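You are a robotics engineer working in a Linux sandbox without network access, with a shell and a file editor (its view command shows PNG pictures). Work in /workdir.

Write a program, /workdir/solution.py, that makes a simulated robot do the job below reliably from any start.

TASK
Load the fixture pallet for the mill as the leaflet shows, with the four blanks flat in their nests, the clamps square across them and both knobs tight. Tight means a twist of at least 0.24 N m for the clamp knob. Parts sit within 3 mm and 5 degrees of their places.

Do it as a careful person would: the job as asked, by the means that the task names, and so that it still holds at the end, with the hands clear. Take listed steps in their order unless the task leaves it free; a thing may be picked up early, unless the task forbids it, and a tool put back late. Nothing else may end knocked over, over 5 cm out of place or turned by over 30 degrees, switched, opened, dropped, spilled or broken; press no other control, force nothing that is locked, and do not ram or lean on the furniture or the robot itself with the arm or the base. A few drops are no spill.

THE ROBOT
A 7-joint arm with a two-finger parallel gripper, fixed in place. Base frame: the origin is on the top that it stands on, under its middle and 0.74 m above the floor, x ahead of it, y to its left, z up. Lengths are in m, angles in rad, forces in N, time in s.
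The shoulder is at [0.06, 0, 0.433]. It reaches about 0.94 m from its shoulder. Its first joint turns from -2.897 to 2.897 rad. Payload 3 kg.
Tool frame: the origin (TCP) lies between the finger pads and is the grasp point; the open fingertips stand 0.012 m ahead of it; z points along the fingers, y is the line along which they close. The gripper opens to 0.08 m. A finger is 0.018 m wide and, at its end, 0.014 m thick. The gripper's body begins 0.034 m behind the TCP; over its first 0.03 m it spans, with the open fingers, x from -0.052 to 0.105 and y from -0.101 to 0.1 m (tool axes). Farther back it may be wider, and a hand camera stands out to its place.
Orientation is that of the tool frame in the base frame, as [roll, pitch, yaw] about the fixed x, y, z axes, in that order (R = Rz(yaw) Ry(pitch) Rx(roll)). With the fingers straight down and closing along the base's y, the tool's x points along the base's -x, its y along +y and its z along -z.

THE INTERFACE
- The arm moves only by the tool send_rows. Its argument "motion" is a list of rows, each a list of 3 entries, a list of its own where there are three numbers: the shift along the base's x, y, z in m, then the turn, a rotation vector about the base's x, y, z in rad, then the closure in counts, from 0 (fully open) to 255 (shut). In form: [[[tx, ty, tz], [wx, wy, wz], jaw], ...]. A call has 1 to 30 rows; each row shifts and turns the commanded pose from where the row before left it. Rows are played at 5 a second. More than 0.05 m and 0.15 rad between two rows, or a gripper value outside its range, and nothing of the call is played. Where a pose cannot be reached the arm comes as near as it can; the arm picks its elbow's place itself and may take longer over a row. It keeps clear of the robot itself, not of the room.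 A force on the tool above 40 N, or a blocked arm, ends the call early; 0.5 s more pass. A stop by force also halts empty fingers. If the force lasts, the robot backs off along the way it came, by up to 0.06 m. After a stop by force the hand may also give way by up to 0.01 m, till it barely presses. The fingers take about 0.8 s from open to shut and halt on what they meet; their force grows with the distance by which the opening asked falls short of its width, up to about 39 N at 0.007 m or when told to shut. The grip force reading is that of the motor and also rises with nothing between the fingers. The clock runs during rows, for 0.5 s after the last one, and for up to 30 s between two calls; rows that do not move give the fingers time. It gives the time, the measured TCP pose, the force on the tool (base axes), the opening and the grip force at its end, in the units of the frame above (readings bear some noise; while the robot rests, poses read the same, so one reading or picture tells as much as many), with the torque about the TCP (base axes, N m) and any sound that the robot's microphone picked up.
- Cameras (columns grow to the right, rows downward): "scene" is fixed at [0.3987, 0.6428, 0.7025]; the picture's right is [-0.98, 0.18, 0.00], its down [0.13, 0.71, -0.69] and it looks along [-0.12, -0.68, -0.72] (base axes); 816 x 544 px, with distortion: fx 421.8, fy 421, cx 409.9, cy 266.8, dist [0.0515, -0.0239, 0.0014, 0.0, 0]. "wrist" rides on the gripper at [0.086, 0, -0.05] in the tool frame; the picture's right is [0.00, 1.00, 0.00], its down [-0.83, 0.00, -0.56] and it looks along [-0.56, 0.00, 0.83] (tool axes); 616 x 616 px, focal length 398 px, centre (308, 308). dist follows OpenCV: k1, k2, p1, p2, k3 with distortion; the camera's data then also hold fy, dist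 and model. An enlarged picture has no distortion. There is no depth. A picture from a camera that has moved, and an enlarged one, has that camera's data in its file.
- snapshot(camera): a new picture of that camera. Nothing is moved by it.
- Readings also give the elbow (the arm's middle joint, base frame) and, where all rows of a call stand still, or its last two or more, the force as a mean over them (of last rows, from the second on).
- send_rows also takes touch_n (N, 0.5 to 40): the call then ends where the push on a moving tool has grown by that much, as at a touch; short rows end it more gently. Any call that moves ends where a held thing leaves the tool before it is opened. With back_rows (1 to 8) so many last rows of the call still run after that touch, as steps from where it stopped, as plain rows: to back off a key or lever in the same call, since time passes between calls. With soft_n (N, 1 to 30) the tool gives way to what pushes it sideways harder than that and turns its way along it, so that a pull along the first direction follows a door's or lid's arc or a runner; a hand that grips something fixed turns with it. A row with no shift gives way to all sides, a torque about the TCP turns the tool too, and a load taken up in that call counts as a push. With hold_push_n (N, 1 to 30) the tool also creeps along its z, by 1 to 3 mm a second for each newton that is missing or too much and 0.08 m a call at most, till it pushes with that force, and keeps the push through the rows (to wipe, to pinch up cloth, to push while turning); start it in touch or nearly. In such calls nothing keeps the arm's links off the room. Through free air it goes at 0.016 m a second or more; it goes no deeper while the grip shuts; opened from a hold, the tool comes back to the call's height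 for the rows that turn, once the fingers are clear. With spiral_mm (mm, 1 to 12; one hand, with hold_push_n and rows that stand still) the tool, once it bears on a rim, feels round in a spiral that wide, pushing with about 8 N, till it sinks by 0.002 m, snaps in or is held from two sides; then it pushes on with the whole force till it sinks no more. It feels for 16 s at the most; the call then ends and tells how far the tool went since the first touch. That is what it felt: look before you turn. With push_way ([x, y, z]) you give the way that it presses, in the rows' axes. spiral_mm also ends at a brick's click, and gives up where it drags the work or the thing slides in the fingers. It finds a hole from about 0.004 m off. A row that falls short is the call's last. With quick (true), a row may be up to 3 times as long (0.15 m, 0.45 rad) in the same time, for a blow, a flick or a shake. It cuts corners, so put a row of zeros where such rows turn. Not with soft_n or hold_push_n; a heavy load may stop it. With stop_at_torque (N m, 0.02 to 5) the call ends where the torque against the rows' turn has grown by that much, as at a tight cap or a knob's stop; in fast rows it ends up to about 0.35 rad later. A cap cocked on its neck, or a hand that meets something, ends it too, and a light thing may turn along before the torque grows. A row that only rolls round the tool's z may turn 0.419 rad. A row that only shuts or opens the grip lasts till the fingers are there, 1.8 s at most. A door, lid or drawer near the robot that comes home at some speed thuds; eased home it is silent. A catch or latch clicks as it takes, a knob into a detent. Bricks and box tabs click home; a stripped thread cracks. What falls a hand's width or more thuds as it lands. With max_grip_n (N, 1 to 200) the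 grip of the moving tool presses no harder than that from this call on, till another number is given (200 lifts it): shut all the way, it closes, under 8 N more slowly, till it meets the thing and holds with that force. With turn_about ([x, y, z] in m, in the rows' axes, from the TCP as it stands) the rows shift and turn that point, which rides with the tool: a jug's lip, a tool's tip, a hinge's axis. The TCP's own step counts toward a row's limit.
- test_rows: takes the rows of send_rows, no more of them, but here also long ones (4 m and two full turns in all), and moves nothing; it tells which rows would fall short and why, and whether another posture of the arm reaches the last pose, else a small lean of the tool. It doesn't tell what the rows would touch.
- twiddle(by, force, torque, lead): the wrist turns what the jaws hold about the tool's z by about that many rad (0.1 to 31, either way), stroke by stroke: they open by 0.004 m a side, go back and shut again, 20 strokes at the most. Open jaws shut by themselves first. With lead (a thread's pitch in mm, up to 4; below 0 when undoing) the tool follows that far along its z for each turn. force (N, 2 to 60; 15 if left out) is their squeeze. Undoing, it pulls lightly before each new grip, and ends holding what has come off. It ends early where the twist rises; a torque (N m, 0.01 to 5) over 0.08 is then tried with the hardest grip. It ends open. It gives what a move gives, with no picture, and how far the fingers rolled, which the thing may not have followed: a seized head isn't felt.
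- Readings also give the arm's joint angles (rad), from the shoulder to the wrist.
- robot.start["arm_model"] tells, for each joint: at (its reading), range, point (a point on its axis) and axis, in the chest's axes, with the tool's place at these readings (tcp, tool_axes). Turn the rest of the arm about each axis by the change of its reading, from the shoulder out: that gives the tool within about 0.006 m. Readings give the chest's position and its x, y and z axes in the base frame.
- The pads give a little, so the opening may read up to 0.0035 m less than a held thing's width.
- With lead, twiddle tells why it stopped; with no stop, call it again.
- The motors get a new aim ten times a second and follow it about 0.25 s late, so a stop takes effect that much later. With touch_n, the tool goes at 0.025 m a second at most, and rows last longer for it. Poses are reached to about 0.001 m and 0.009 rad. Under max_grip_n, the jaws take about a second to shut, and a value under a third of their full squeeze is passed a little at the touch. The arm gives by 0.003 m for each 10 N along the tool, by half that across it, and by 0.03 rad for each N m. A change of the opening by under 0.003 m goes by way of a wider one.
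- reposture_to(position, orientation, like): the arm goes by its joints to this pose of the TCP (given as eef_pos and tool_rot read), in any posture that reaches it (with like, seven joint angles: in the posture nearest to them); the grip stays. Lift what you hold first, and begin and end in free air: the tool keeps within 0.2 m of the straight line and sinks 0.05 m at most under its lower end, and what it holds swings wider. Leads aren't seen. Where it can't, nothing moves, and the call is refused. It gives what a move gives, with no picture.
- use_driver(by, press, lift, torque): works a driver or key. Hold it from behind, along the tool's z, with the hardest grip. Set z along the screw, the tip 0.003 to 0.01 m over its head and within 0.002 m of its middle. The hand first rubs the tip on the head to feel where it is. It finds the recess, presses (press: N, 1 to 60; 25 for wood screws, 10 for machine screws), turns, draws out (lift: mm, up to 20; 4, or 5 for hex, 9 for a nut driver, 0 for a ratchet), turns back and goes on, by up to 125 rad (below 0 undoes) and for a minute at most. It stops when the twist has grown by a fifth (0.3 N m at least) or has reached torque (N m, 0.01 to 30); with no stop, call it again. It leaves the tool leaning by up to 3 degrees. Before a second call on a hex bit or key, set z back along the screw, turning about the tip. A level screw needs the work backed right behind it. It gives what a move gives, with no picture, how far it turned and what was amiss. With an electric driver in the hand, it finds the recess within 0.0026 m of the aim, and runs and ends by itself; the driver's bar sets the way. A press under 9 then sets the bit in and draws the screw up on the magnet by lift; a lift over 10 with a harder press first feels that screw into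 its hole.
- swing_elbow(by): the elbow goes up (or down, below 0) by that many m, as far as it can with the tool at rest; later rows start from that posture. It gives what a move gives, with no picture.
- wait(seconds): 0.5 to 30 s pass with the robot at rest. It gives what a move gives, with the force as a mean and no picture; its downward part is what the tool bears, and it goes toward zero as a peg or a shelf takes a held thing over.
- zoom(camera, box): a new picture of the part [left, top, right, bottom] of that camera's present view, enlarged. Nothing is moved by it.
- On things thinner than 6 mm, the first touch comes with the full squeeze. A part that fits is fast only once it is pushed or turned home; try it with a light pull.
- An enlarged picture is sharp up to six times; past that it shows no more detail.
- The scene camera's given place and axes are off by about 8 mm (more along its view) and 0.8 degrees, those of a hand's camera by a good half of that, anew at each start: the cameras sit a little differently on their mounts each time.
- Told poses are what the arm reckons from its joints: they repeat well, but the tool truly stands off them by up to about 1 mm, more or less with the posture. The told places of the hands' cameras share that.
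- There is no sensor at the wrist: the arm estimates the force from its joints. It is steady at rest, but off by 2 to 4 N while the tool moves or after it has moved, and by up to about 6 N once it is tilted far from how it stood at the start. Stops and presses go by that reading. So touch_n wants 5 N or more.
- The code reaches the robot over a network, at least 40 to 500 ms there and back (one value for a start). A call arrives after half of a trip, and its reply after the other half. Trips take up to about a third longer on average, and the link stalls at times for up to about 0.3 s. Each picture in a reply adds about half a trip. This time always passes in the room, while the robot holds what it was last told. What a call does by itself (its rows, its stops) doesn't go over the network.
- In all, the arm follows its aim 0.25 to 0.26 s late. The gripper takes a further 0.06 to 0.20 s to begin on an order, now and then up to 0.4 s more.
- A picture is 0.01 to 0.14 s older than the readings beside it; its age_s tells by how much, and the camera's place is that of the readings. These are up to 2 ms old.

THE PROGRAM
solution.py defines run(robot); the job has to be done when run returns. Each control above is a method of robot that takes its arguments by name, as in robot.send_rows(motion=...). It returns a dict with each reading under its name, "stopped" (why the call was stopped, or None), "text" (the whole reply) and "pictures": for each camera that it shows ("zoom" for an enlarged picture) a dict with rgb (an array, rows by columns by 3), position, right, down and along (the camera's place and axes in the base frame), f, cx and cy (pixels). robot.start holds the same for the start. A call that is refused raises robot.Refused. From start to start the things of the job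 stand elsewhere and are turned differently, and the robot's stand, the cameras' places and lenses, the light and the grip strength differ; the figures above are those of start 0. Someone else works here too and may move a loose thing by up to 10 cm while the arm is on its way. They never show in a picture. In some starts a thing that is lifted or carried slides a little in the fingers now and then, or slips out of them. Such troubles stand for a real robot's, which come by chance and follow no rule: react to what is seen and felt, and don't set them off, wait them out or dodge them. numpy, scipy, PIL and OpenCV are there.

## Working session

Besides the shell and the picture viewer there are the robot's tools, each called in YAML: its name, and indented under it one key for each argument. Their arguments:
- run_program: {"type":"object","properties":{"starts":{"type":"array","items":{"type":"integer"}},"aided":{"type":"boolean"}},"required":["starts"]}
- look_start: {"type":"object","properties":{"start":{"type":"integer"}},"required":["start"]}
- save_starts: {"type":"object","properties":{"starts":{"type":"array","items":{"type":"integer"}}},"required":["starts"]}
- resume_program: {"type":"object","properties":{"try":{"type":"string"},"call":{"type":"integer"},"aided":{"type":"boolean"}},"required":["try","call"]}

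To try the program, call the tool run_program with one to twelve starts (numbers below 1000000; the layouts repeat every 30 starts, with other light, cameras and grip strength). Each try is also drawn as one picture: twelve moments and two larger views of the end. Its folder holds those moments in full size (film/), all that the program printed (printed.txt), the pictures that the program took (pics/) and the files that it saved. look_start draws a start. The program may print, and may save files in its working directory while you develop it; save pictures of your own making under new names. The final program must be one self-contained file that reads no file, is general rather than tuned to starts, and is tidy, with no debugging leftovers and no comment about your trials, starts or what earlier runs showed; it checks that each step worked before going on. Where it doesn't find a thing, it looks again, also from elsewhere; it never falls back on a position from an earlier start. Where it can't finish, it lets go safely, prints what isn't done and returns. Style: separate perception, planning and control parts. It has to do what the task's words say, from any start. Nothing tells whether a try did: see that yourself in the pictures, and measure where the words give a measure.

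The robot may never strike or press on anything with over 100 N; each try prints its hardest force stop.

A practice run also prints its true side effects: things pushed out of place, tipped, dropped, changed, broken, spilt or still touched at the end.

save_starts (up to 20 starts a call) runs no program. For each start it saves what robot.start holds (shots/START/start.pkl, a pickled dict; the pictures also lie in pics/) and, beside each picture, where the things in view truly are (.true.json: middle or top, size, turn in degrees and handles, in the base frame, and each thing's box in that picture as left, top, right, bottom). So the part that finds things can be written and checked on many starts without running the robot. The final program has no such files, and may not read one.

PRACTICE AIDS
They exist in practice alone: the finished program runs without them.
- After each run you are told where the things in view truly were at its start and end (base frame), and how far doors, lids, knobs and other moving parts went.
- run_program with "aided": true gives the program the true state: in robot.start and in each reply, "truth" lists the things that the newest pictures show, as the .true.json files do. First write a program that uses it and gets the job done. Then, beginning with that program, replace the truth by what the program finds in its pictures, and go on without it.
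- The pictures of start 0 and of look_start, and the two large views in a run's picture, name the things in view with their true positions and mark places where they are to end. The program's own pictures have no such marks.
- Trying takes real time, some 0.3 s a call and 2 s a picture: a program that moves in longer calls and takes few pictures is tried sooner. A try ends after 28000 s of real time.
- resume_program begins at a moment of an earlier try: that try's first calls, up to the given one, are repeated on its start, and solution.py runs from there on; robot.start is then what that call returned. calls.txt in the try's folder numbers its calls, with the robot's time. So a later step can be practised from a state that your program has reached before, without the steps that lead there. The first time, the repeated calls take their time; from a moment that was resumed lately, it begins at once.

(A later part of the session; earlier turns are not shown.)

```bash
cd /workdir/dev; sed -n 1,420p p2_perception.py
```

```text
# ======================================================================================
# Perception: colours give a first guess, the edges of a part's shape give its pose
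# ======================================================================================

def ramp(value, low, high):
    return np.clip((value - low) / (high - low), 0, 1).astype(np.float32)


class Camera:
    """What is known of the wrist camera: its mount on the hand and how it renders the mat."""

    def __init__(self):
        self.mount = NOMINAL_MOUNT
        self.mat = None

    def learn_mat(self, views):
        hues = np.vstack([view.hues[::4, ::4].reshape(-1, 3) for view in views])
        green = (hues[:, 0] > 0.07) & (np.abs(hues[:, 1]) < 0.35)
        self.mat = np.median(hues[green, :2], axis=0) if green.any() else np.array([0.15, 0.0])


class View:
    """One picture of the wrist camera, with the hand's pose at that time."""

    def __init__(self, camera, picture, tool, opening):
        self.camera, self.tool = camera, tool
        self.focal, self.centre = picture['f'], np.array([picture['cx'], picture['cy']]) - 0.5
        self.rgb = picture['rgb']
        self.extent = np.array(self.rgb.shape[1::-1])
        self.fingers = [(centre, half + 0.7 * MM) for centre, half in placed(tool, finger_boxes(opening))]
        self.tones = np.log(self.rgb.astype(np.float32) + 16)
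        red, green, blue = cv2.split(cv2.GaussianBlur(self.tones, (0, 0), 0.8))
        self.hues = cv2.merge([green - (red + blue) / 2, red - blue, (red + green + blue) / 3])
        self._slopes, self._colours = {}, None

    @property
    def eye(self):
        return self.tool @ self.camera.mount

    def project(self, points, eye=None):
        local = apply(inverse(self.eye if eye is None else eye), points)
        return self.centre + self.focal * local[:, :2] / np.maximum(local[:, 2:], 1e-3)

    def shows(self, points, hiders=(), border=4):
        pixels = self.project(points)
        shown = ((pixels > border) & (pixels < self.extent - 1 - border)).all(axis=1)
        for box in [*self.fingers, *hiders]:
            shown[shown] = ~box_hides(box, self.eye[:3, 3], points[shown])
        return shown

    def frames(self, kind, pose):
        """Whether all of a part at that pose is in the picture; of the pallet, most will do."""
        return self.shows(apply(pose @ kind.frame, kind.edges[:, :3])).mean() > (0.7 if kind is PALLET else 0.95)

    def pixel_size(self, point):
        return np.linalg.norm(point - self.eye[:3, 3]) / self.focal

    def slopes(self, blur):
        """The squared gradient at each pixel, as a vector at twice the gradient's angle."""
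        if blur not in self._slopes:
            smooth = cv2.GaussianBlur(self.tones, (0, 0), blur)
            dx, dy = (cv2.Sobel(smooth, cv2.CV_32F, *order, scale=blur / 8) for order in ((1, 0), (0, 1)))
            self._slopes[blur] = cv2.merge([(dx * dx - dy * dy).mean(axis=2), (2 * dx * dy).mean(axis=2)])
        return self._slopes[blur]

    @cached_property
    def steepness(self):
        return np.sqrt(np.linalg.norm(self.slopes(1.0), axis=2))

    @cached_property
    def grain(self):
        """The contrast that noise and texture alone give."""
        return np.median(self.steepness)

    def contrast(self, pixels, normals, blur):
        """How strongly the picture changes across (rather than along) edges through those pixels."""
        slopes = cv2.remap(self.slopes(blur), pixels.astype(np.float32), None, cv2.INTER_LINEAR)
        nx, ny = normals[:, :1], normals[:, 1:]
        return np.sqrt(np.maximum(slopes[..., 0] * (nx * nx - ny * ny) + slopes[..., 1] * 2 * nx * ny, 0))

    def colour_map(self, colour):
        """From 0 to 1 for each pixel: how well it has that colour, judged against the green mat."""
        if self._colours is None:
            green, warm, light = cv2.split(self.hues)
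            green, warm = green - self.camera.mat[0], warm - self.camera.mat[1]
            mat = ramp(green, -0.12, -0.07) * ramp(np.abs(warm), 0.3, 0.18)
            light = light - np.median(light[mat > 0.9] if (mat > 0.9).mean() > 0.02 else light)
            grey = ramp(green, -0.07, -0.12) * ramp(np.abs(warm - 0.03), 0.24, 0.14)
            self._colours = {'mat': mat, 'grey': grey, 'steel': 1 - 0.2 * mat,
                             'dark': grey * ramp(light, 0.05, -0.15),
                             'white': grey * ramp(light, 0.1, 0.25),
                             'blue': ramp(warm, -0.25, -0.45),
                             'red': ramp(warm, 0.35, 0.55) * ramp(green, -0.28, -0.4),
                             'yellow': ramp(warm, 0.1, 0.22) * ramp(green, -0.3, -0.2)}
        return self._colours[colour]


def first_guesses(view, kind, floor, around, radius, most=8):
    """Level poses within the radius where the picture has the kind's colour in the kind's outline."""
    cell = np.clip(kind.width / 12, 1 * MM, 5 * MM)
    rim = np.clip(kind.width / 5, 4 * MM, 12 * MM)
    half = int((radius + kind.length / 2 + 2 * rim) / cell)
    x, y = np.meshgrid(*[np.arange(-half, half + 1) * cell] * 2)
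    ground = np.c_[x.ravel() + around[0], y.ravel() + around[1], np.full(x.size, floor + kind.height)]
    pixels = view.project(ground).reshape(*x.shape, 2).astype(np.float32)
    shown = view.shows(ground, border=0).reshape(x.shape).astype(np.float32)
    match = cv2.remap(view.colour_map(kind.colour), pixels, None, cv2.INTER_LINEAR) * shown
    reach = int(np.hypot(kind.length, kind.width) / 2 / cell + rim / cell) + 2
    u, v = np.meshgrid(*[np.arange(-reach, reach + 1) * cell] * 2)
    step = np.clip(kind.width / kind.length / 4, 1 * DEG, 3 * DEG)
    best, best_yaw = np.zeros(x.shape), np.zeros(x.shape)
    for yaw in np.arange(0, np.pi, step) if kind.period else [0.0]:
        along, across = u * np.cos(yaw) + v * np.sin(yaw), v * np.cos(yaw) - u * np.sin(yaw)
        outside = np.maximum(np.abs(along) - kind.length / 2, np.abs(across) - kind.width / 2)
        if not kind.period:
            outside = np.hypot(u, v) - kind.width / 2
        inner, outer = outside < 0, (outside > 0) & (outside < rim)
        kernel = (inner / inner.sum() - outer / outer.sum()).astype(np.float32)
        score = cv2.filter2D(match, -1, kernel, borderType=cv2.BORDER_CONSTANT)
        best_yaw[score > best] = yaw
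        best = np.maximum(best, score)
    best[np.hypot(x, y) > radius] = 0
    guesses = []
    while len(guesses) < most and best.max() > 0.25:
        at = np.unravel_index(best.argmax(), best.shape)
        guess = level_pose(x[at] + around[0], y[at] + around[1], floor, best_yaw[at])
        guesses.append(guess)
        local = apply(inverse(guess), ground).reshape(*x.shape, 3)
        best[(np.abs(local[..., 0]) < 0.7 * kind.length) & (np.abs(local[..., 1]) < 0.8 * kind.width)] = 0
    return guesses


def visible_edges(view, kind, pose, hiders):
    """The samples of the kind's edges that show: points in its own frame, and normals in the picture."""
    pose = pose @ kind.frame
    eye = apply(inverse(pose), view.eye[:3, 3])
    edges = [kind.edges]
    for x, y, radius, low, high in kind.posts:
        toward = eye[:2] / MM - (x, y)
        spread = np.arccos(min(1.0, radius / np.linalg.norm(toward)))
        for angle in np.arctan2(toward[1], toward[0]) + np.array([-spread, spread]):
            foot = (x + radius * np.cos(angle), y + radius * np.sin(angle))
            edges.append(line((*foot, low), (*foot, high), (*toward, 0), (*toward, 0), step=1.5))
    edges = np.vstack(edges)
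    sight = eye - edges[:, :3]
    sight /= np.linalg.norm(sight, axis=1, keepdims=True)
    facing = np.maximum((sight * edges[:, 6:9]).sum(axis=1), (sight * edges[:, 9:]).sum(axis=1)) > 0.1
    edges = edges[facing & (np.abs((sight * edges[:, 3:6]).sum(axis=1)) < 0.97)]
    edges = edges[view.shows(apply(pose, edges[:, :3]), hiders)]
    points = edges[:, :3]
    along = view.project(apply(pose, points + 0.1 * MM * edges[:, 3:6])) - view.project(apply(pose, points))
    along /= np.linalg.norm(along, axis=1, keepdims=True) + 1e-12
    return apply(kind.frame, points), along[:, ::-1] * (-1, 1)


def pixel_shifts(view, pose, points):
    """How the points move in the picture for each of the six small moves of the part in its own frame."""
    pixels = view.project(apply(pose, points))
    moved = [view.project(apply(pose @ pose_of(move[:3], move[3:]), points)) for move in np.eye(6) * 1e-5]
    return pixels, (np.stack(moved, axis=2) - pixels[..., None]) / 1e-5


def telling(normals, shifts):
    """Each edge sample's share in what fixes the part along its x, and along its y."""
    ways = shifts[:, :, :2] / np.linalg.norm(shifts[:, :, :2], axis=1, keepdims=True).clip(1e-9)
    shares = np.einsum('ij,ijk->ik', normals, ways) ** 2
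    return shares / (shares.sum(axis=0) + 1)


SEEN = 0.38             # the least support at which a part counts as seen where it is expected,
FOUND = 0.48            # anywhere else,
SURE = 0.7              # and beyond doubt
CLOSE = 0.015           # the radius of a close search


def edge_weight(contrast):
    """From 0 to 1: how much an edge of that contrast counts."""
    return contrast / (contrast + 0.03)


def search(view, kind, pose, span, hiders, blur):
    """The pose within the span (six half widths) at which the kind's edges lie best on the picture's."""
    points, normals = visible_edges(view, kind, pose, hiders)
    if len(points) < 12:
        return pose
    pixels, shifts = pixel_shifts(view, pose, points)
    pace = np.sqrt((shifts ** 2).sum(axis=1).mean(axis=0))
    counts = np.where(span > 0, np.ceil(span * pace / blur), 0).astype(int)
    while np.prod(2 * counts + 1) > 8000:
        counts[counts.argmax()] -= 1
    moves = np.array(list(product(*[np.linspace(-s, s, 2 * n + 1) if n else [0] for s, n in zip(span, counts)])))
    tried = pixels[:, None] + np.einsum('ijk,mk->imj', shifts, moves)
    score = edge_weight(view.contrast(tried, normals, blur)).mean(axis=0)
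    score -= 0.01 * ((moves / np.maximum(span, 1e-9)) ** 2).sum(axis=1)
    move = moves[score.argmax()]
    return pose @ pose_of(move[:3], move[3:])


def match_edges(view, kind, pose, hiders, window):
    """For each visible edge sample the nearest edge in the picture: points, normals, pixels, weights."""
    points, normals = visible_edges(view, kind, pose, hiders)
    if len(points) == 0:
        return points, normals, normals, np.zeros(0)
    pixels = view.project(apply(pose, points))
    offsets = np.arange(-window - 0.5, window + 0.6, 0.5)
    profile = view.contrast(pixels[:, None] + offsets[:, None] * normals[:, None], normals, 1.0)
    before, here, after = profile[:, :-2], profile[:, 1:-1], profile[:, 2:]
    ridge = np.where((here >= before) & (here > after), edge_weight(here), 0)
    at = np.arange(len(points)), (ridge * np.exp(-(offsets[1:-1] / window) ** 2)).argmax(axis=1)
    bend = np.minimum(before[at] - 2 * here[at] + after[at], -1e-9)
    offset = offsets[1:-1][at[1]] + 0.25 * np.clip((before[at] - after[at]) / bend, -1, 1)
    weights = np.where(here[at] > min(0.006, 3 * view.grain), ridge[at], 0)
    return points, normals, pixels + offset[:, None] * normals, weights


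def pixels_at(view, poses, points):
    """Where each of a part's points is in the picture, for each of its poses."""
    moved = (poses[:, :3, :3] @ points.T).transpose(2, 0, 1) + poses[:, :3, 3]
    return view.project(moved.reshape(-1, 3)).reshape(len(points), -1, 2).astype(np.float32)


def sheen(view, middle, poses, hiders):
    """For poses of a lying pin near the middle one: how well streaks of light run along it and end with it."""
    across = np.cross((1, 0, 0), apply(inverse(middle), view.eye[:3, 3]))
    rows = [np.array([(x, 0, 5) for x in (-20, 20, *range(-11, 12, 2))]) * MM + side * MM * across / np.linalg.norm(across)
            for side in np.linspace(-4, 4, 7)]
    rows = [row for row in rows if view.shows(apply(middle, row[2:]) + 2 * MM * UP, hiders).mean() > 0.7]
    if len(rows) < 3:
        return np.full(len(poses), 0.5)
    light = cv2.remap(view.hues, pixels_at(view, poses, np.vstack(rows)), None, cv2.INTER_LINEAR)[..., 2]
    beyond, along = np.split(light.reshape(len(rows), -1, len(poses)), [2], axis=1)
    streaks = along.mean(axis=1, keepdims=True)
    contrast, change = streaks[:, 0].var(axis=0), ((beyond - streaks) ** 2).mean(axis=0).min(axis=0)
    return contrast / (along.var(axis=(0, 1)) + 0.1 ** 2) * ramp(change / (contrast + 1e-6), 0.05, 0.5)


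@dataclass
class Fit:
    pose: np.ndarray
    support: float      # from 0 to 1: how well the picture bears out the edges, lengthwise and across
    samples: int


def fit_pose(view, kind, guess, span, slack=None, hiders=()):
    """Fits a kind's pose to a picture.

    `span` is searched by steps; `slack` is how far the polishing may then stray from the guess.
    Both give six figures for the part's own x, y, z (mm) and the turns about them (degrees).
    """
    units = np.array([MM] * 3 + [DEG] * 3)
    slack = np.array(span if slack is None else slack) * units
    span = np.array(span) * units
    pixel = view.pixel_size(guess[:3, 3])
    pose = guess
    if span[:3].max() > 8 * pixel:
        pose = search(view, kind, pose, span, hiders, 2.0)
        span = np.minimum(span, np.r_[[4 * pixel] * 3, [8 * pixel / kind.length] * 3])
    pose = search(view, kind, pose, span, hiders, 1.0)
    stiffness = np.diag(1 / np.maximum(slack, 1e-7) ** 2)
    for window in (2.5, 2.0, 1.5, 1.5):
        points, normals, found, weights = match_edges(view, kind, pose, hiders, window)
        if len(points) < 12:
            return Fit(guess, 0.0, len(points))
        pixels, shifts = pixel_shifts(view, pose, points)
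        rows, misses = np.einsum('ij,ijk->ik', normals, shifts), ((found - pixels) * normals).sum(axis=1)
        strayed = inverse(guess) @ pose
        strayed = np.r_[strayed[:3, 3], turn_between(np.eye(4), strayed)]
        move = np.zeros(6)
        for _ in range(4):
            trust = weights / (1 + ((misses - rows @ move) / 0.6) ** 2)
            move = np.linalg.solve(rows.T @ (rows * trust[:, None]) + stiffness,
                                   rows.T @ (trust * misses) - stiffness @ strayed)
        pose = pose @ pose_of(move[:3], move[3:])
    agree = (weights > edge_weight(3 * view.grain)) & (np.abs(misses - rows @ move) < 1.4)
    support = (agree @ telling(normals, shifts)).min()
    if kind is LYING_PIN:       # its flanks mirror the ground, so that its outline is faint
        support = support ** 0.4 * sheen(view, pose, pose[None], hiders)[0]
    return Fit(pose, support, len(points))


def share_at(view, colour, points, hiders=()):
    """How well the points that show have the colour, on average."""
    points = points[view.shows(points, hiders)]
    if len(points) < 10:
        return 0.0
    columns, rows = np.rint(view.project(points)).astype(int).T
    return view.colour_map(colour)[rows, columns].mean()


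def top_share(view, kind, pose, hiders=()):
    """How much of the top of a part at that pose has the part's colour."""
    grid = np.array(list(product(np.linspace(-0.42, 0.42, 15), np.linspace(-0.42, 0.42, 9))))
    if not kind.period:
        grid = grid[(np.hypot(*grid.T) < 0.4) & (np.hypot(*grid.T) > 0.2)]
    return share_at(view, kind.colour, apply(pose, np.c_[grid * (kind.length, kind.width),
                                                         np.full(len(grid), kind.waist)]), hiders)


def ground_share(view, kind, pose, colour):
    """How much of the ground just round a part at that pose has the colour."""
    length, width = kind.size[0] + 14, kind.size[1] + 14
    ring = np.vstack(outline(length, width, 0)) if kind.period else circle(width / 2, 0)
    return share_at(view, colour, apply(pose, ring[:, :3]), placed(pose, kind.boxes))


def fit_level(view, kind, guess, reach, hiders=()):
    """Fits a part that stands level at a known height, up to `reach` mm from the guess."""
    turn = min(8.0, 2 * reach * MM / kind.length / DEG) if kind.period else 0
    flips = (0, np.pi) if kind.period > np.pi else (0,)
    fits = [fit_pose(view, kind, guess @ level_pose(0, 0, 0, flip), (reach, reach, 0, 0, 0, turn), hiders=hiders)
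            for flip in flips]
    return max(fits, key=lambda fit: fit.support)


def find_parts(view, kind, floor, around, radius, ground='mat'):
    """The fits of all parts of a kind that stand on that ground within the radius, judged by colour too."""
    fits = [fit_level(view, kind, guess, 10) for guess in first_guesses(view, kind, floor, around, radius)]
    fits = [replace(fit, support=fit.support * top_share(view, kind, fit.pose) * ground_share(view, kind, fit.pose, ground))
            for fit in fits if view.frames(kind, fit.pose)]
    return [fit for fit in fits if fit.support > FOUND]


def outline_guesses(view, kind, around, radius, most=8):
    """Level poses near that point's height at which all four sides of the kind's outline show, on any ground."""
    cell = np.clip(kind.width / 14, 0.8 * MM, 2 * MM)
    half = int((radius + kind.length / 2) / cell)
    u, v = np.meshgrid(*[np.arange(-half, half + 1) * cell] * 2)
    grid = np.stack([u, v, np.full(u.shape, kind.waist)], axis=2).reshape(-1, 3)
    sides = np.array([kind.length, kind.width]) / cell
    straight = np.maximum(sides * (0.8 if kind.period else 0.5), 3).astype(int)
    step = np.clip(kind.width / kind.length / 5, 1 * DEG, 12 * DEG)
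    peaks = []
    for yaw in np.arange(0, np.pi, step) if kind.period else (0, np.pi / 6, np.pi / 3):
        frame = level_pose(*around, yaw)
        pixels = view.project(apply(frame, grid)).reshape(*u.shape, 2).astype(np.float32)
        score = (0.3 + cv2.blur(cv2.remap(view.colour_map(kind.colour), pixels, None, cv2.INTER_LINEAR), straight)) ** 2
        for axis, along in enumerate((pixels[half + 1, half] - pixels[half, half], pixels[half, half + 1] - pixels[half, half])):
            normal = along[None, ::-1] * (-1, 1) / np.linalg.norm(along)
            edges = edge_weight(view.contrast(pixels, normal.astype(np.float32), 1.0))
            edges = cv2.blur(edges, (1, straight[1]) if axis == 0 else (straight[0], 1))
            score = score * np.max([np.roll(edges, -gap, 1 - axis) * np.roll(edges, gap + odd, 1 - axis) for odd in (0, 1)
                                    for gap in range(int(0.42 * sides[axis]), int(0.57 * sides[axis]) + 1)], axis=0)
        score[np.hypot(u, v) > radius] = 0
        rows, columns = np.nonzero((score == cv2.dilate(score, np.ones((9, 9)))) & (score > 0))
        best = np.argsort(-score[rows, columns])[:3 * most]
        peaks += [(score[at], frame @ level_pose(u[at], v[at], 0)) for at in zip(rows[best], columns[best])]
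    return distinct(kind, peaks, most)


def rest_heights(kind, turned, boxes, level, points):
    """The heights at which a level part, turned like that and lowered at each point, first meets known ground."""
    across = np.array([-0.9, -0.5, 0, 0.5, 0.9] if kind.rolls else [-0.7, 0, 0.7])
    sag = kind.height / 2 * (1 - np.sqrt(1 - across ** 2)) * kind.rolls
    feet = apply(turned, [(x * kind.length, y * kind.width / 2, z) for x in (-0.35, 0.35) for y, z in zip(across, sag)])
    heights = ground_heights(boxes, level, (points[:, None] + feet).reshape(-1, 3)).reshape(len(points), -1)
    return (heights - feet[:, 2]).max(axis=1)


def sweep_guesses(views, kind, boxes, level, around, radius, most=6):
    """Level poses on the known ground at which a small part's edges show in all the pictures."""
    tile = min(0.04, 2 * radius)
    step = max(1 * MM, 2.2 * views[0].pixel_size(around))
    grid = np.array([(x, y, 0) for x, y in product(np.arange(-tile / 2, tile / 2, step), repeat=2)])
    count = int(radius / tile)
    peaks = []
    for x, y in product(np.arange(-count, count + 1) * tile, repeat=2):
        if np.hypot(x, y) <= radius:
            points = grid + around + (x, y, 0)
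            points[:, 2] = ground_heights(boxes, level, points)
            for turned in alike(np.eye(4), 0)[:max(1, round(kind.period / (15 * DEG)))]:
                bridging = np.c_[points[:, :2], rest_heights(kind, turned, boxes, level, points)]
                places = np.vstack([points, bridging[bridging[:, 2] > points[:, 2] + 3 * MM]])
                poses = np.tile(turned, (len(places), 1, 1))
                poses[:, :3, 3] = places
                score = edge_scores(views, kind, shifted(turned, np.median(points, axis=0)), poses, 1.5)
                peaks.append((score.max(), poses[score.argmax()]))
    return distinct(kind, [peak for peak in peaks if not overlaps(kind, peak[1], boxes)], most)


def distinct(kind, peaks, most):
    """The poses of the highest peaks, but for those that stand for the same part as a higher one."""
    poses = []
    for _, pose in sorted(peaks, key=lambda peak: -peak[0]):
        if len(poses) < most and not any(
                (np.abs(apply(inverse(other), pose[:3, 3])[:2]) < (0.3 * kind.length, 0.5 * kind.width)).all()
                for other in poses):
            poses.append(pose)
    return poses


def overlaps(kind, pose, boxes):
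    """Whether much of a part at that pose would be inside the boxes."""
    points = apply(pose, filling(kind.boxes))
    near = [box for box in boxes if box_distance(box, points[:1])[0] < 1.5 * max(kind.size) * MM]
    return bool(near) and np.mean(np.min([box_distance(box, points) for box in near], axis=0) < 0) > 0.3


def edge_scores(views, kind, middle, poses, blur, hiders=()):
    """For poses that differ little from the middle one: how well the kind's edges and colour lie on the pictures."""
    score = np.ones(len(poses))
    for view in views:
        points, normals = visible_edges(view, kind, middle, hiders)
        if len(points) <= 12:
            score *= 0.02
            continue
        points, normals = (samples[::1 + len(points) // 110] for samples in (points, normals))
        weights = edge_weight(view.contrast(pixels_at(view, poses, points), normals, blur))
        score *= (weights.T @ telling(normals, pixel_shifts(view, middle, points)[1])).prod(axis=1)
        if kind is LYING_PIN:
            share = sheen(view, middle, poses, hiders)
        else:
            inside = pixels_at(view, poses, filling(kind.boxes[:1])[::3])
            share = cv2.remap(view.colour_map(kind.colour), inside, None, cv2.INTER_LINEAR).mean(axis=0)
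        score *= (0.2 + 0.8 * share) ** 2
    return score ** (0.5 / len(views))


def fit_jointly(views, kind, guess, hiders, free):
    """Fits a part to several pictures, by trying many poses ever closer round the best so far.
```

```bash
cd /workdir/dev; sed -n 420,602p p2_perception.py
```

```text
    If `free`, it may lean, and lie nearer or farther along the first picture's line of sight; else it stays level.
    """
    random = np.random.default_rng(0)
    centre = pose_of(kind.waist * UP)
    sight = apply(guess, kind.waist * UP) - views[0].eye[:3, 3]
    sight *= free * (0.035 if kind.period else 0.012) / np.linalg.norm(sight)
    roll = 0 if kind.rolls else 18 * DEG if kind.period else 10 * DEG
    spread = np.array([max(1.2 * MM, kind.length / 60), 1.2 * MM, free * 1.2 * MM, free * roll,
                       free * min(10 * DEG, 0.022 / kind.length), 3 * MM / kind.length if kind.period else 0])
    best = guess[None] @ centre
    for scale, blur, count in ((1, 2.0, 2500), (0.6, 2.0, 700), (0.4, 2.0, 500), (0.3, 1.0, 500),
                               (0.2, 1.0, 400), (0.12, 1.0, 300), (0.07, 1.0, 300))[::1 if free else 2]:
        count //= 1 if free else 3
        moves = random.normal(size=(count, 6)) * spread * np.r_[[scale ** 0.7] * 3, scale, scale, scale ** 0.7]
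        steps = np.tile(np.eye(4), (count, 1, 1))
        steps[:, :3, :3], steps[:, :3, 3] = Rotation.from_rotvec(moves[:, 3:]).as_matrix(), moves[:, :3]
        poses = best[random.integers(len(best), size=count)] @ steps
        poses[:, :3, 3] += np.outer(random.uniform(-1, 1, count), sight) * scale ** 4
        poses = np.concatenate([best, poses])
        score = edge_scores(views, kind, best[0] @ inverse(centre), poses @ inverse(centre), blur,
                            hiders if scale < 0.5 or not free else ())
        best = poses[np.argsort(0.1 * (1 - poses[:, 2, 2]) - score)[:count // 60]]
    return best[0] @ inverse(centre)


def support_in(views, kind, pose, hiders):
    """How well the pictures together bear out a part at that pose, by its edges and its colour."""
    tight = (0.6, 0.6, 0, 0, 0, 0)
    fits = [(fit_pose(view, kind, pose, tight, hiders=hiders), view) for view in views]
    marks = np.array([(fit.support, top_share(view, kind, pose, hiders)) for fit, view in fits if fit.samples > 30])
    if len(marks) < 2:
        return 0.0
    return (marks[:, 0].min() + marks[:, 0].mean()) / 2 * min(1, 0.2 + 1.2 * marks[:, 1].mean())


@dataclass
class Sighting:
    kind: Kind
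    pose: np.ndarray
    support: float

    @property
    def centre(self):
        return self.kind.centre_at(self.pose)


def leaning_guesses(kind, centre):
    """Poses of a small part with its middle at that point, leaning every way."""
    return [level_pose(*centre, yaw * DEG) @ pose_of(turn=(0, lean * DEG, 0)) @ pose_of(-kind.height / 2 * UP)
            for yaw in range(0, 360, 45) for lean in ((30, -30) if kind.period > np.pi else (30,))]


def find_anyhow(views, kind, boxes, level, around, radius, likely, hints=()):
    """Sightings of a part round a point, however it lies and on whatever ground, the surest first.

    `boxes` are the things already known; `likely` are upright poses in which a hole or a stud may hold it;
    `hints` are sightings in earlier pictures.
    """
    def near(lie, pose):
        return [box for box in boxes if box_distance(box, pose[None, :3, 3])[0] < lie.length / 2 + 0.03]

    def note(lie, pose, doubt):
        sightings.append(Sighting(lie, pose, support_in(views, lie, pose, boxes) - doubt))

    def sight(lie, guesses):
        for guess in guesses:
            others = near(lie, guess)
            leaning = fit_jointly(views, lie, guess, others, free=True)
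            flat = laid_level(lie, leaning, others, level) if kind.period or lean_of(guess) > 1 * DEG else guess
            for pose, doubt in ((leaning, 0.05 + 0.1 * lean_of(leaning)), (fit_jointly(views, lie, flat, others, free=False), 0)):
                if can_lie(lie, pose, others, level):
                    note(lie, pose, doubt)

    sightings = []
    for pose in likely:
        note(kind, fit_jointly(views, kind, pose, near(kind, pose), free=False), -0.03)
    for hint in hints:
        sight(hint.kind, [hint.pose])
    for lie in (kind, *kind.toppled):
        if kind.period:
            guesses = outline_guesses(views[0], lie, around, radius, 8 if kind is BLANK else 3)
            sight(lie, [turned for guess in guesses for turned in (alike(guess, np.pi) if kind is NEST_BAR else [guess])])
        else:
            sight(lie, sweep_guesses(views, lie, boxes, level, around, radius, 6 if radius > CLOSE else 2))
    if not kind.period and radius <= CLOSE and all(sighting.support < SURE for sighting in sightings):
        for lie in (kind, *kind.toppled):
            sight(lie, leaning_guesses(lie, around))
    best = []
    for sighting in sorted(sightings, key=lambda sighting: -sighting.support):
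        if all(np.linalg.norm(sighting.centre - other.centre) > 0.025 for other in best):
            best.append(sighting)
    return best


def laid_level(kind, pose, boxes, level):
    """The pose set level on the known ground."""
    centre = kind.centre_at(pose)
    return level_pose(*centre[:2], ground_heights(boxes, level, centre[None])[0], yaw_of(pose))


def can_lie(kind, pose, boxes, level):
    """Whether a part could be at that pose: not sunk into the bench or another thing, nor leaning steeply."""
    return (lean_of(pose) < 50 * DEG and apply(pose, filling(kind.boxes))[:, 2].min() > level - 1 * MM
            and not overlaps(kind, pose, boxes))


def find_pins(views, rack):
    """The poses of the pins that stand in the rack."""
    hiders = placed(rack, RACK.boxes)
    for hole in (rack @ pose_of((x * MM, 0, RACK_FLOOR)) for x in RACK_X):
        seeing = [view for view in views if view.frames(PIN, hole)]
        if len(seeing) > 1:
            pose = fit_jointly(seeing, PIN, hole, hiders, free=False)
            if support_in(seeing, PIN, pose, hiders) > FOUND:
                yield pose


def bare_mat(view, level):
    """Points of the bench that the picture shows, and how far the bare mat extends round each."""
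    cell = 5 * MM
    x, y = np.meshgrid(*[np.arange(-0.4, 0.4, cell)] * 2)
    points = np.c_[x.ravel() + view.eye[0, 3], y.ravel() + view.eye[1, 3], np.full(x.size, level)]
    pixels = view.project(points).reshape(*x.shape, 2).astype(np.float32)
    plain = cv2.erode(view.colour_map('mat') * (view.steepness < 8 * view.grain), np.ones((5, 5)))
    bare = view.shows(points).reshape(x.shape) & (cv2.remap(plain, pixels, None, cv2.INTER_LINEAR) > 0.5)
    return points, cv2.distanceTransform(bare.astype(np.uint8), cv2.DIST_L2, 5).ravel() * cell


def calibrate(camera, views, pallet):
    """Finds the camera's true mount and the pallet's pose together. Returns the pose and the misfit in pixels."""
    prior = np.array([6 * MM] * 3 + [0.6 * DEG] * 3 + [0.1, 0.1, 3 * MM, 0.05 * DEG, 0.05 * DEG, 1.0])
    start = pallet
    change = np.zeros(12)

    def misses(trial):
        mount, pose = NOMINAL_MOUNT @ pose_of(trial[:3], trial[3:6]), start @ pose_of(trial[6:9], trial[9:])
        return np.concatenate([((view.project(apply(pose, points), view.tool @ mount) - found) * normals).sum(axis=1)
                               * np.sqrt(weights) for view, (points, normals, found, weights) in zip(views, matches)])

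    for span in ((12, 12, 0, 0, 0, 1.5), (2, 2, 0, 0, 0, 0.3)):
        matches = [match_edges(view, PALLET, fit_pose(view, PALLET, pallet, span, (12, 12, 10, 1, 1, 2)).pose, (), 1.5)
                   for view in views]
        change = least_squares(lambda trial: np.r_[misses(trial), trial / prior], change, x_scale=prior,
                               loss='soft_l1', f_scale=0.5).x
        camera.mount = NOMINAL_MOUNT @ pose_of(change[:3], change[3:6])
        pallet = start @ pose_of(change[6:9], change[9:])
    return level_pose(*pallet[:3, 3], yaw_of(pallet)), np.sqrt(np.mean(misses(change) ** 2))


def find_leaflet(views, pallet):
    """Boxes for the standing leaflet and the wall behind it. Its foot is a straight white edge near the pallet."""
    bearings, ranges = np.arange(0, 360, 1.0) * DEG, np.arange(0.1, 0.38, 2 * MM)
    ground = np.stack([np.outer(np.cos(bearings), ranges), np.outer(np.sin(bearings), ranges),
                       np.zeros((len(bearings), len(ranges)))], axis=2) + pallet[:3, 3]
    foot = []
    for view in views:
        pixels = view.project(ground.reshape(-1, 3)).reshape(len(bearings), -1, 2).astype(np.float32)
        shown = view.shows(ground.reshape(-1, 3)).reshape(len(bearings), -1)
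        mat, white = (shown & (cv2.remap(view.colour_map(colour), pixels, None, cv2.INTER_LINEAR) > 0.5)
                      for colour in ('mat', 'white'))
        step = mat[:, :-14] & mat[:, 4:-10] & white[:, 9:-5] & white[:, 11:-3] & white[:, 14:]
        foot += [ground[row, step[row].argmax() + 8, :2] for row in np.flatnonzero(step.any(axis=1))]
    foot = np.array(foot).reshape(-1, 2)
    best, yaw = foot[:0], 0.0
    for angle in np.arange(0, 360, 1.0) * DEG:
        depth = (foot - pallet[:2, 3]) @ (-np.sin(angle), np.cos(angle))
        for level in np.arange(0.1, 0.32, 3 * MM):
            near = np.abs(depth - level) < 4 * MM
            if near.sum() > len(best):
                best, yaw = foot[near], angle
    if len(best) < 25:
        return []
    frame = level_pose(*best.mean(axis=0), 0, yaw)
    along = np.sort((best - frame[:2, 3]) @ frame[:2, 0])
    along = max(np.split(along, np.flatnonzero(np.diff(along) > 0.03) + 1), key=len)
    unseen = max(0.0, LEAFLET_WIDTH - np.ptp(along)) + 3 * MM
    sheet = block(((along.min() - unseen) / MM, (along.max() + unseen) / MM), (-7, 150), (0, 305))
    side = np.sign(apply(inverse(pallet), frame[:3, 3])[1])
    wall = block((-900, 900), (side * 430, side * 600), (0, 900))
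    return placed(frame @ pose_of(turn=(-LEAFLET_LEAN, 0, 0)), [sheet]) + placed(pallet, [wall])
```

```bash
cd /workdir/dev; cat p3_planning.py
```

```text
# ======================================================================================
# Planning: what stands where, how to grip a part, and how to get there
# ======================================================================================

@dataclass(eq=False)
class Thing:
    kind: Kind
    pose: np.ndarray
    fitted: bool = False


@dataclass(eq=False)
class Seat:
    """A part's place in the pallet's frame (mm), and how far above it the part first meets its guide."""
    kind: Kind
    x: float
    y: float
    z: float
    lead_in: float
    yaw: float = 0.0
    thing: Thing = None

    def pose(self, pallet):
        return pallet @ level_pose(self.x * MM, self.y * MM, self.z * MM, self.yaw)

    def goal_near(self, pallet, pose):
        """Of the poses in which the part is home, the one that is most like the given one."""
        return min(alike(self.pose(pallet), self.kind.period), key=lambda goal: np.abs(goal - pose).sum())

    def holds(self, pallet, kind, pose):
        """Whether a part at that pose is home."""
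        off = inverse(self.goal_near(pallet, pose)) @ pose
        rise = apply(off, filling(kind.boxes))[:, 2] - filling(kind.boxes)[:, 2]
        return (kind is self.kind and np.linalg.norm(off[:2, 3]) < 2.5 * MM and np.abs(rise).max() < 2.2 * MM
                and (not kind.period or abs(yaw_of(off)) < 3.5 * DEG))


STOCK = {RACK: 1, NEST_BAR: 2, CLAMP: 2, POST: 1, BLANK: 4, KNOB: 2, COLLAR: 2, PIN: 4}


def leaflet_steps():
    """The seats of the leaflet's steps, in its order."""
    studs = (STUD_X, -STUD_X)
    return ([Seat(PIN, x, y, 6, 14) for x, y in CORNERS]
            + [Seat(NEST_BAR, 0, HOLE_Y, 20, 14), Seat(NEST_BAR, 0, -HOLE_Y, 20, 14, np.pi)]
            + [Seat(POST, 0, 0, 12, 8)]
            + [Seat(BLANK, x, 0, 32, 6, np.pi / 2) for x in NEST_X]
            + [Seat(CLAMP, x, 0, 44, STUD_TOP - 44) for x in studs]
            + [Seat(COLLAR, x, 0, 58, STUD_TOP - 58) for x in studs]
            + [Seat(KNOB, x, 0, 68, STUD_TOP - 68) for x in studs])


class Bench:
    """What is known of the work place."""

    def __init__(self):
        self.pallet = None
        self.things = []
        self.leaflet = []       # as boxes, with the wall behind it

    @property
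    def level(self):
        return self.pallet[2, 3] if self.pallet is not None else 0.0

    def loose(self, kind):
        return [thing for thing in self.things if thing.kind.upright is kind and not thing.fitted]

    def lacks(self, kind):
        return sum(thing.kind.upright is kind for thing in self.things) < STOCK[kind]

    def is_on_mat(self, thing):
        return lean_of(thing.pose) < 5 * DEG and thing.pose[2, 3] < self.level + 4 * MM

    def boxes(self, but=None):
        boxes = placed(self.pallet, PALLET.boxes) if self.pallet is not None else []
        for thing in self.things:
            if thing is not but:
                boxes += placed(thing.pose, thing.kind.boxes)
        return boxes + self.leaflet

    def taken(self, kind, pose):
        """Whether a part at that pose would be inside something known, other than a pin in its rack."""
        rack = next(iter(self.loose(RACK)), None) if kind is PIN else None
        point = apply(pose, [(0, 0, 3 * MM)])
        return any(box_distance(box, point)[0] < 2 * MM for box in self.boxes(but=rack))

    def holders(self, seat):
        """The poses at which a hole or a stud may have caught a part that fell."""
        if seat.kind is PIN:
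            holes = [rack.pose @ pose_of((x * MM, 0, RACK_FLOOR)) for rack in self.loose(RACK) for x in RACK_X]
            return [seat.pose(self.pallet)] + [hole for hole in holes if not self.taken(PIN, hole)]
        heights = np.arange(0, seat.lead_in + 1, 1.5) if seat.kind in (COLLAR, KNOB) else [0]
        return [shifted(seat.pose(self.pallet), height * MM * UP) for height in heights]

    def move_pallet(self, pose):
        for thing in self.things:
            if thing.fitted:
                thing.pose = pose @ inverse(self.pallet) @ thing.pose
        self.pallet = pose


def stance(position, heading, tilt=0.0):
    """The tool with its fingers down, its camera looking toward the heading, the fingers tilted that way."""
    return level_pose(*position, heading) @ pose_of(turn=(0, np.pi - tilt, 0))


def bearing_of(point):
    return np.arctan2(point[1] - SHOULDER[1], point[0] - SHOULDER[0])


def bench_point(bearing, reach):
    return np.array([SHOULDER[0] + reach * np.cos(bearing), SHOULDER[1] + reach * np.sin(bearing), 0])


def standoff(tool, distance=0.06):
    """The tool drawn back along its fingers."""
    return shifted(tool, -distance * tool[:3, 2])


def heading_of(tool):
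    return np.arctan2(-tool[0, 1], tool[1, 1])


def wrist_turn(tool):
    """The heading as the last joint has to give it, counted from straight away from the shoulder."""
    return wrap(heading_of(tool) - bearing_of(tool[:3, 3]) - 45 * DEG) + 45 * DEG


def viewpoint(point, distance, heading, tilt):
    """The tool's pose that has the point in the middle of the picture."""
    tool = stance((0, 0, 0), heading, tilt)
    return shifted(tool, point - apply(tool @ NOMINAL_MOUNT, (0, 0, distance)))


def wrist_of(tool):
    """Roughly where the middle of the wrist is, from the shoulder."""
    flange = tool[:3, 3] - 0.207 * tool[:3, 2] - SHOULDER
    outward = flange - (flange @ tool[:3, 2]) * tool[:3, 2]
    return flange - 0.088 * outward / np.linalg.norm(outward)


def reach_margin(tool):
    """Roughly how far the pose is inside the arm's reach, in m."""
    wrist, turn = wrist_of(tool), wrist_turn(tool)
    return min(0.719 - np.linalg.norm(wrist), np.linalg.norm(wrist[:2]) - 0.11,
               0.1 * (turn + 112 * DEG), 0.1 * (202 * DEG - turn))


def back_bend(tool):
    """Roughly how far the wrist is bent back with the elbow up; its joint ends at 33 degrees."""
    wrist, upper_arm, forearm = wrist_of(tool), 0.3266, 0.3928
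    span, level = np.linalg.norm(wrist), np.linalg.norm(wrist[:2])
    slope = np.arctan2(level, wrist[2]) + 12.1 * DEG + np.arccos(
        np.clip((span ** 2 + forearm ** 2 - upper_arm ** 2) / (2 * span * forearm), -1, 1))
    return wrap(slope - np.arctan2(tool[:2, 2] @ wrist[:2] / level, tool[2, 2]))


@cache
def finger_skin(opening):
    return skin(finger_boxes(opening), 5 * MM)


BODY_SKIN = skin(HAND_BODY, 9 * MM)
OPEN_HAND_SKIN = np.vstack([BODY_SKIN, skin(finger_boxes(0.08), 12 * MM)])


def clearance(points, boxes, level=-np.inf):
    """The least distance from the points to the boxes and to the bench top at that level (0.05 m at most)."""
    middle = points.mean(axis=0, keepdims=True)
    spread = np.linalg.norm(points - middle, axis=1).max()
    near = [box for box in boxes if box_distance(box, middle)[0] < spread + 0.05]
    return min([0.05, points[:, 2].min() - level] + [box_distance(box, points).min() for box in near])


@dataclass
class Handling:
    """How a kind is held: the fingertips' height over its underside, and where along it they may be (mm)."""
    tips: float
    play: float                 # the open fingers' gap on each side
    offsets: tuple = (0,)
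    tilts: tuple = (0,)
    pace: float = 0.7           # of the arm's usual speed, as it is carried


HANDLING = {PIN: Handling(16.5, 5, pace=0.35), NEST_BAR: Handling(3, 3, (0, 8, -8, 20, -20, 35, -35)),
            POST: Handling(18, 5, pace=0.5), BLANK: Handling(2, 3, (28, -28, 36, -36, 44, -44), (0, 6, 11, 16)),
            CLAMP: Handling(2, 5), COLLAR: Handling(2, 5), KNOB: Handling(7, 5)}
HANDLING.update({lie: Handling(max(1.3, lie.size[2] / 2 - 9), 5, pace=0.4) for kind in HANDLING for lie in kind.toppled})

# A fallen part is stood up by taking it with the hand laid far back, and putting it down with the hand laid forward.
TURNING_TILT = -52 * DEG
TURNING_HOLDS = {LYING_PIN: (11, 0, 15.8), LYING_POST: (8, 0, 17), KNOB_ON_EDGE: (14, 0, 19), KNOB_ON_HEAD: (6, 0, 16)}


@dataclass
class Grip:
    hold: np.ndarray            # the tool in the part's frame
    width: float                # of the part between the pads
    opening: float              # of the fingers as they come and go
    cost: float

    def for_part(self, figures):
        """Six figures meant for fingers that close along the part's y, as they hold for this grip."""
        return np.array(figures)[[1, 0, 2, 4, 3, 5]] if abs(self.hold[0, 1]) > 0.9 else figures


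def grips(kind, offsets, tilts, rises=(0,), lengthwise=False):
    """Ways to grip a part from above, the fingers closing along its y, or lengthwise along its x."""
    handling = HANDLING[kind]
    width = kind.length if lengthwise else kind.width
    headings = (0, np.pi) if kind.period > np.pi else (0,)
    plays = (handling.play, 1.7 if kind.period else 2.5)
    for heading, offset, tilt, rise, play in product(headings, offsets, tilts, rises, plays):
        lean = abs(tilt) * DEG
        height = (handling.tips + rise) * MM + FINGERTIP * np.cos(lean) + 9 * MM * np.sin(lean)
        hold = level_pose(0, 0, 0, heading + lengthwise * np.pi / 2) @ stance((offset * MM, 0, height), 0, tilt * DEG)
        yield Grip(hold, width, width + 2 * play * MM,
                   abs(offset) / 20 + abs(tilt) / 10 + rise / 2 + lengthwise + (play < handling.play))


def usual_grips(kind):
    return list(grips(kind, HANDLING[kind].offsets, HANDLING[kind].tilts))


def rib_grips():
    """Grips on a nest bar's middle rib. They are shallow, but the hand takes no room beside the bar."""
    return [Grip(stance((0, -7 * MM, 12.8 * MM + FINGERTIP), heading), RIB_WIDTH, RIB_WIDTH + 7 * MM, 6.0)
            for heading in (-np.pi / 2, np.pi / 2)]


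def turning_grips(kind):
    return [Grip(stance(np.array(TURNING_HOLDS[kind]) * MM, 0, TURNING_TILT), kind.width, kind.width + 10 * MM, 0.0)
            for _ in range(kind in TURNING_HOLDS)]


def all_grips(kind):
    """Grips that will do to bring a part to a free spot."""
    far = np.clip(kind.size[0] / 2 - 9, 5, 69) if kind.period else 0
    tilts, rises = (0, -15, -28, -40, 15, 28), np.array([0, 0.3, 0.6, 0.95][:4 if kind.rolls else 3])
    rises *= kind.waist / MM - HANDLING[kind].tips
    choices = list(grips(kind, sorted({0, far / 2, -far / 2, far, -far}), tilts, rises))
    if kind.period and kind.length < 0.06:
        choices += [grip for grip in grips(kind, (0, 3.5, -3.5, 6.5, -6.5), tilts, rises, lengthwise=True)
                    if abs(apply(inverse(grip.hold), kind.height / 2 * UP)[0]) < 7 * MM]
    return choices + (rib_grips() if kind is NEST_BAR else [])


def strain(bench, thing, tool, opening):
    """What it costs to have the open hand at that pose: near nothing with room all round, inf if it can't be."""
    margin = reach_margin(tool)
    if margin < 0.004:
        return np.inf
    boxes, body, fingers = bench.boxes(but=thing), apply(tool, BODY_SKIN), apply(tool, finger_skin(opening))
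    if clearance(body, [PLATFORM]) < 10 * MM or clearance(fingers, boxes, bench.level) < -0.5 * MM:
        return np.inf
    body_room = clearance(body, boxes, bench.level)
    if body_room < -1 * MM:
        return np.inf
    finger_room = clearance(fingers + 4 * MM * UP, boxes)
    return (4 * np.exp(-finger_room / (2 * MM)) + 4 * np.exp(-body_room / (4 * MM)) + 4 * np.exp(-margin / 0.02)
            + abs(wrist_turn(tool)) / np.pi + 8 * ramp(back_bend(tool), 24 * DEG, 34 * DEG))


@dataclass
class Move:
    """A part taken with a grip and put down at a goal."""
    thing: Thing
    start: np.ndarray           # the part's pose, turned as the grip takes it
    grip: Grip
    cost: float
    goal: np.ndarray = None

    @property
    def pick(self):
        return self.start @ self.grip.hold

    @property
    def path(self):
        return [standoff(self.pick), self.pick, *retreat(self.pick)]


@dataclass
class Stroke:
    """The shut fingertips brought down on a part, or beside it, and moved by a level shift."""
    thing: Thing
    tool: np.ndarray
    shift: np.ndarray
    press: float                # how much farther down they may feel for the part's top
    cost: float

    @property
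    def path(self):
        end = shifted(self.tool, self.shift)
        return [standoff(self.tool), self.tool, end, *retreat(end)]


@dataclass
class Place:
    """A pose at which to put a part down, and the hand's path in doing so and in taking it again."""
    pose: np.ndarray
    path: list
    cost: float


def ranked(choices):
    return sorted((choice for choice in choices if np.isfinite(choice.cost)), key=lambda choice: choice.cost)


def picks(bench, thing, choices):
    """The ways to take a part with one of the grips, the best first."""
    return ranked(Move(thing, start, grip, grip.cost + strain(bench, thing, start @ grip.hold, grip.opening))
                  for grip in choices for start in alike(thing.pose, thing.kind.period))


def moves_to_seat(bench, thing, seat):
    """Ways to take an upright part straight to its seat, the best first."""
    kind = seat.kind
    beside = kind is NEST_BAR and apart(thing.pose, seat.pose(bench.pallet)) < 0.06
    moves = []
    for grip in usual_grips(kind) + (rib_grips() if beside else []) if thing.kind is kind else ():
        takes = picks(bench, thing, [grip])
        for goal in alike(seat.pose(bench.pallet), kind.period) if takes else ():
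            put = goal @ grip.hold
            cost = strain(bench, thing, put, grip.opening)
            moves += [replace(take, goal=goal, cost=take.cost + cost + abs(wrist_turn(put) - wrist_turn(take.pick)) / 6)
                      for take in takes]
    return ranked(moves)


def is_cramped(bench, thing, seat):
    """Whether the hand has no room at the seat with any of the usual grips."""
    return all(np.isinf(strain(bench, thing, goal @ grip.hold, grip.opening))
               for grip in usual_grips(seat.kind) for goal in alike(seat.pose(bench.pallet), seat.kind.period))


def strokes(bench, thing, point, shift, press, cost):
    """Ways to have the lowest of the shut fingertips at the point, and to move them by the shift."""
    for turn, tilt in product((0, 45, -45, 90, 180), (0, -25, -43, 25, 40)):
        tool = stance((0, 0, 0), bearing_of(point) + turn * DEG, tilt * DEG)
        tips = apply(tool, finger_skin(0.0))
        tool = shifted(tool, point - tips[tips[:, 2] < tips[:, 2].min() + 0.1 * MM].mean(axis=0))
        hardest = max(strain(bench, thing, shifted(tool, shift * fraction), 0.0) for fraction in (0, 0.5, 1))
        yield Stroke(thing, tool, shift, press, cost + abs(tilt) / 25 + hardest)


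def drags(bench, thing):
    """Ways to draw a part to where it has more room, by pressing lightly on its top. The best come first."""
    kind, boxes = thing.kind, bench.boxes(but=thing)
    body = apply(thing.pose, skin(kind.boxes, 8 * MM)) + 4 * MM * UP
    ways = []
    for length, angle in product((0.06, 0.025), np.arange(0, 360, 30) * DEG):
        shift = length * np.array([np.cos(angle), np.sin(angle), 0])
        rooms = [clearance(body + shift * fraction, boxes) for fraction in (0, 0.15, 0.4, 0.7, 1)]
        reach = np.linalg.norm((thing.pose[:3, 3] + shift - SHOULDER)[:2])
        if min(rooms) > min(rooms[0], 2 * MM) - 1 * MM:
            tipping = (np.abs(shift @ thing.pose[:3, :2]) / length * 2 * kind.height / (kind.length, kind.width)).max()
            ways.append((60 * max(abs(reach - 0.45) - 0.15, 0) + 20 * max(tipping - 0.9, 0)
                         - 100 * min(rooms[-1], 0.03) - 10 * length, shift))
    far = max(0.0, min(kind.length / 2 - 0.012, 0.069))
    return ranked(stroke for cost, shift in sorted(ways, key=lambda way: way[0])[:3] for offset in {0.0, far, -far}
                  for stroke in strokes(bench, thing, apply(thing.pose, (offset, 0, kind.height)), shift,
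                                        3 * MM, cost + 30 * abs(offset)))


def tip_overs(bench, thing):
    """Ways to push a part that stands on its edge back onto its underside, the best first."""
    kind, choices = thing.kind, []
    depth = abs(kind.way_back @ (kind.length, kind.width, 0))
    for pose in alike(thing.pose, kind.period):
        way = pose[:3, :3] @ kind.way_back * (1, 1, 0)
        body = apply(pose, skin(kind.boxes, 8 * MM)) + 4 * MM * UP
        if min(clearance(body + way * kind.height * fraction, bench.boxes(but=thing)) for fraction in (0.5, 1, 1.3)) > 0:
            point = apply(pose, (kind.height - 4 * MM) * UP) - way * (depth / 2 + 0.021)
            choices += strokes(bench, thing, point, way * (0.012 + kind.height), 0.0, 0.0)
    return ranked(choices)


def resting_places(bench, thing, hold, opening, points, room):
    """Places on the bare mat at which a part is easy to take again, the best first."""
    kind = thing.kind
    reach = np.linalg.norm(points[:, :2] - SHOULDER[:2], axis=1)
    merit = np.minimum(room, kind.length / 2 + 0.05) - np.maximum(np.abs(reach - 0.46) - 0.06, 0)
    merit -= 0.03 * np.linalg.norm(points - thing.pose[:3, 3], axis=1)
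    merit[room < max(kind.width, kind.height) / 2 + 0.02] = -np.inf
    places, outside = [], skin(kind.boxes, 12 * MM)
    while len(places) < 100 and np.isfinite(merit.max()):
        spot = points[merit.argmax()]
        for pose in alike(level_pose(*spot), 0):
            put = pose @ hold
            body = clearance(apply(pose, outside), bench.boxes(but=thing))
            cost = strain(bench, thing, put, opening) - 100 * merit.max() - 30 * body if body > 10 * MM else np.inf
            path = [shifted(put, 0.015 * UP), put, standoff(put)]
            if np.isfinite(cost) and kind in TURNING_HOLDS:
                cost, path = min(((cost + strain(bench, thing, start @ grip.hold, grip.opening),
                                   path + Move(thing, start, grip, 0.0).path)
                                  for grip in turning_grips(kind) for start in alike(pose, kind.period or np.pi / 2)),
                                 key=lambda choice: choice[0])
            places += ranked([Place(pose, path, cost)])
        merit[np.linalg.norm(points - spot, axis=1) < 0.05] = -np.inf
    return ranked(places)


def overview(bench, point, distance):
    """The tool's pose for a picture from above, as near to straight over the point as there is room for."""
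    reach = np.linalg.norm(point[:2] - SHOULDER[:2])
    tilt = np.interp(reach, (0.15, 0.35, 0.55, 0.85), (-50, -34, -28, 0)) * DEG
    for slant, extra in product((0, 22 * DEG), np.arange(0, 0.25, 0.04)):
        tool = viewpoint(point, distance + extra, bearing_of(point), tilt + slant)
        if clearance(apply(tool, OPEN_HAND_SKIN), bench.boxes() + [PLATFORM]) > 25 * MM:
            break
    return tool


def search_spots(bench, centre):
    """The point, and rings of points round it that are on the bench and within sight of the hand."""
    rings = [centre + radius * np.array([np.cos(angle), np.sin(angle), 0]) for radius, count in ((0.23, 6), (0.44, 12))
             for angle in bearing_of(centre) + np.pi + np.arange(count) * 2 * np.pi / count]
    return [centre] + [spot for spot in rings if 0.15 < spot[0] and np.linalg.norm((spot - SHOULDER)[:2]) < 0.88
                       and clearance(spot[None] + 0.1 * UP, bench.leaflet) > 0.01]


def side_views(bench, point, distance, side):
    """The tool's poses for a picture of the point aslant from the left (1) or the right (-1), the best first."""
    for extra, turn, tilt in product((0, 0.06, 0.14), (65, 90, 45, 25, 140), (-6, -18, 8, -45)):
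        tool = viewpoint(point, distance + extra, bearing_of(point) + side * turn * DEG, tilt * DEG)
        if reach_margin(tool) > 0.015 and clearance(apply(tool, OPEN_HAND_SKIN),
                                                    bench.boxes() + [PLATFORM, COLUMN]) > 25 * MM:
            yield tool


def between(start, end, fractions):
    """Poses on the way between two, turning the way that the last joint allows."""
    swing = wrist_turn(end) - wrist_turn(start)
    swing = (wrap(swing) if abs(swing) > 330 * DEG else swing) + bearing_of(end[:3, 3]) - bearing_of(start[:3, 3])
    rest = turn_between(start, level_pose(0, 0, 0, -swing) @ end)
    poses = []
    for fraction in fractions:
        pose = level_pose(0, 0, 0, swing * fraction) @ pose_of(turn=rest * fraction) @ start
        pose[:3, 3] = start[:3, 3] + fraction * (end[:3, 3] - start[:3, 3])
        poses.append(pose)
    return poses


def extent_of(start, end):
    """How far it is from one pose to the other, in m and rad."""
    tenth = between(start, end, [0.1])[0]
    return np.linalg.norm(end[:3, 3] - start[:3, 3]), 10 * np.linalg.norm(turn_between(start, tenth))


def at_height(tool, height):
    return shifted(tool, UP * max(0.0, height - tool[2, 3]))


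def room_along(start, end, shape, boxes):
    """The least clearance of points that ride with the tool, on the way from one pose to the other."""
    shift, turn = extent_of(start, end)
    sweep = shift + turn * np.linalg.norm(shape[:, :2], axis=1).max() + 1e-6
    least, fraction = np.inf, 0.0
    while fraction < 1:
        room = clearance(apply(between(start, end, [fraction])[0], shape), boxes)
        least, fraction = min(least, room), fraction + max(room - 5 * MM, 10 * MM) / sweep
    return least


def routes(bench, start, end, held=None, load=None):
    """Lists of waypoints from one pose to another, the lowest first: up, across where there is room, and down.

    `load` is the pose of the held thing in the tool's frame.
    """
    boxes = bench.boxes(but=held) + [PLATFORM]
    shape = np.vstack([BODY_SKIN, skin(finger_boxes(0.04), 12 * MM)]
                      + ([apply(load, skin(held.kind.boxes, 12 * MM))] if held else []))
    tight = []
    for lift, inward in product((0.04, 0.06, 0.1, 0.16, 0.24, 0.34)[0 if held else 2:], (0, 0.08)):
        across = [shifted(pose, UP * max(0.0, lift - apply(pose, shape)[:, 2].min())) for pose in (start, end)]
        if inward:
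            middle = between(*across, [0.5])[0]
            bearing = bearing_of(middle[:3, 3])
            away = np.sign(np.linalg.norm(middle[:2, 3] - SHOULDER[:2]) - 0.42)
            across.insert(1, shifted(middle, -away * inward * np.array([np.cos(bearing), np.sin(bearing), 0])))
        room = min(room_along(first, second, shape, boxes) for first, second in zip(across, across[1:]))
        if room > 14 * MM:
            yield across + [end]
        elif room > 2 * MM:
            tight.append((room, across + [end]))
    yield from (waypoints for _, waypoints in sorted(tight, key=lambda route: -route[0]))


def retreat(tool):
    """Waypoints that lift a gripped part clear: straight up at first, then the way that the hand came."""
    raised = shifted(tool, 12 * MM * UP)
    return [raised, standoff(raised, 12 * MM + 0.07 * np.linalg.norm(tool[:2, 2]))]
```

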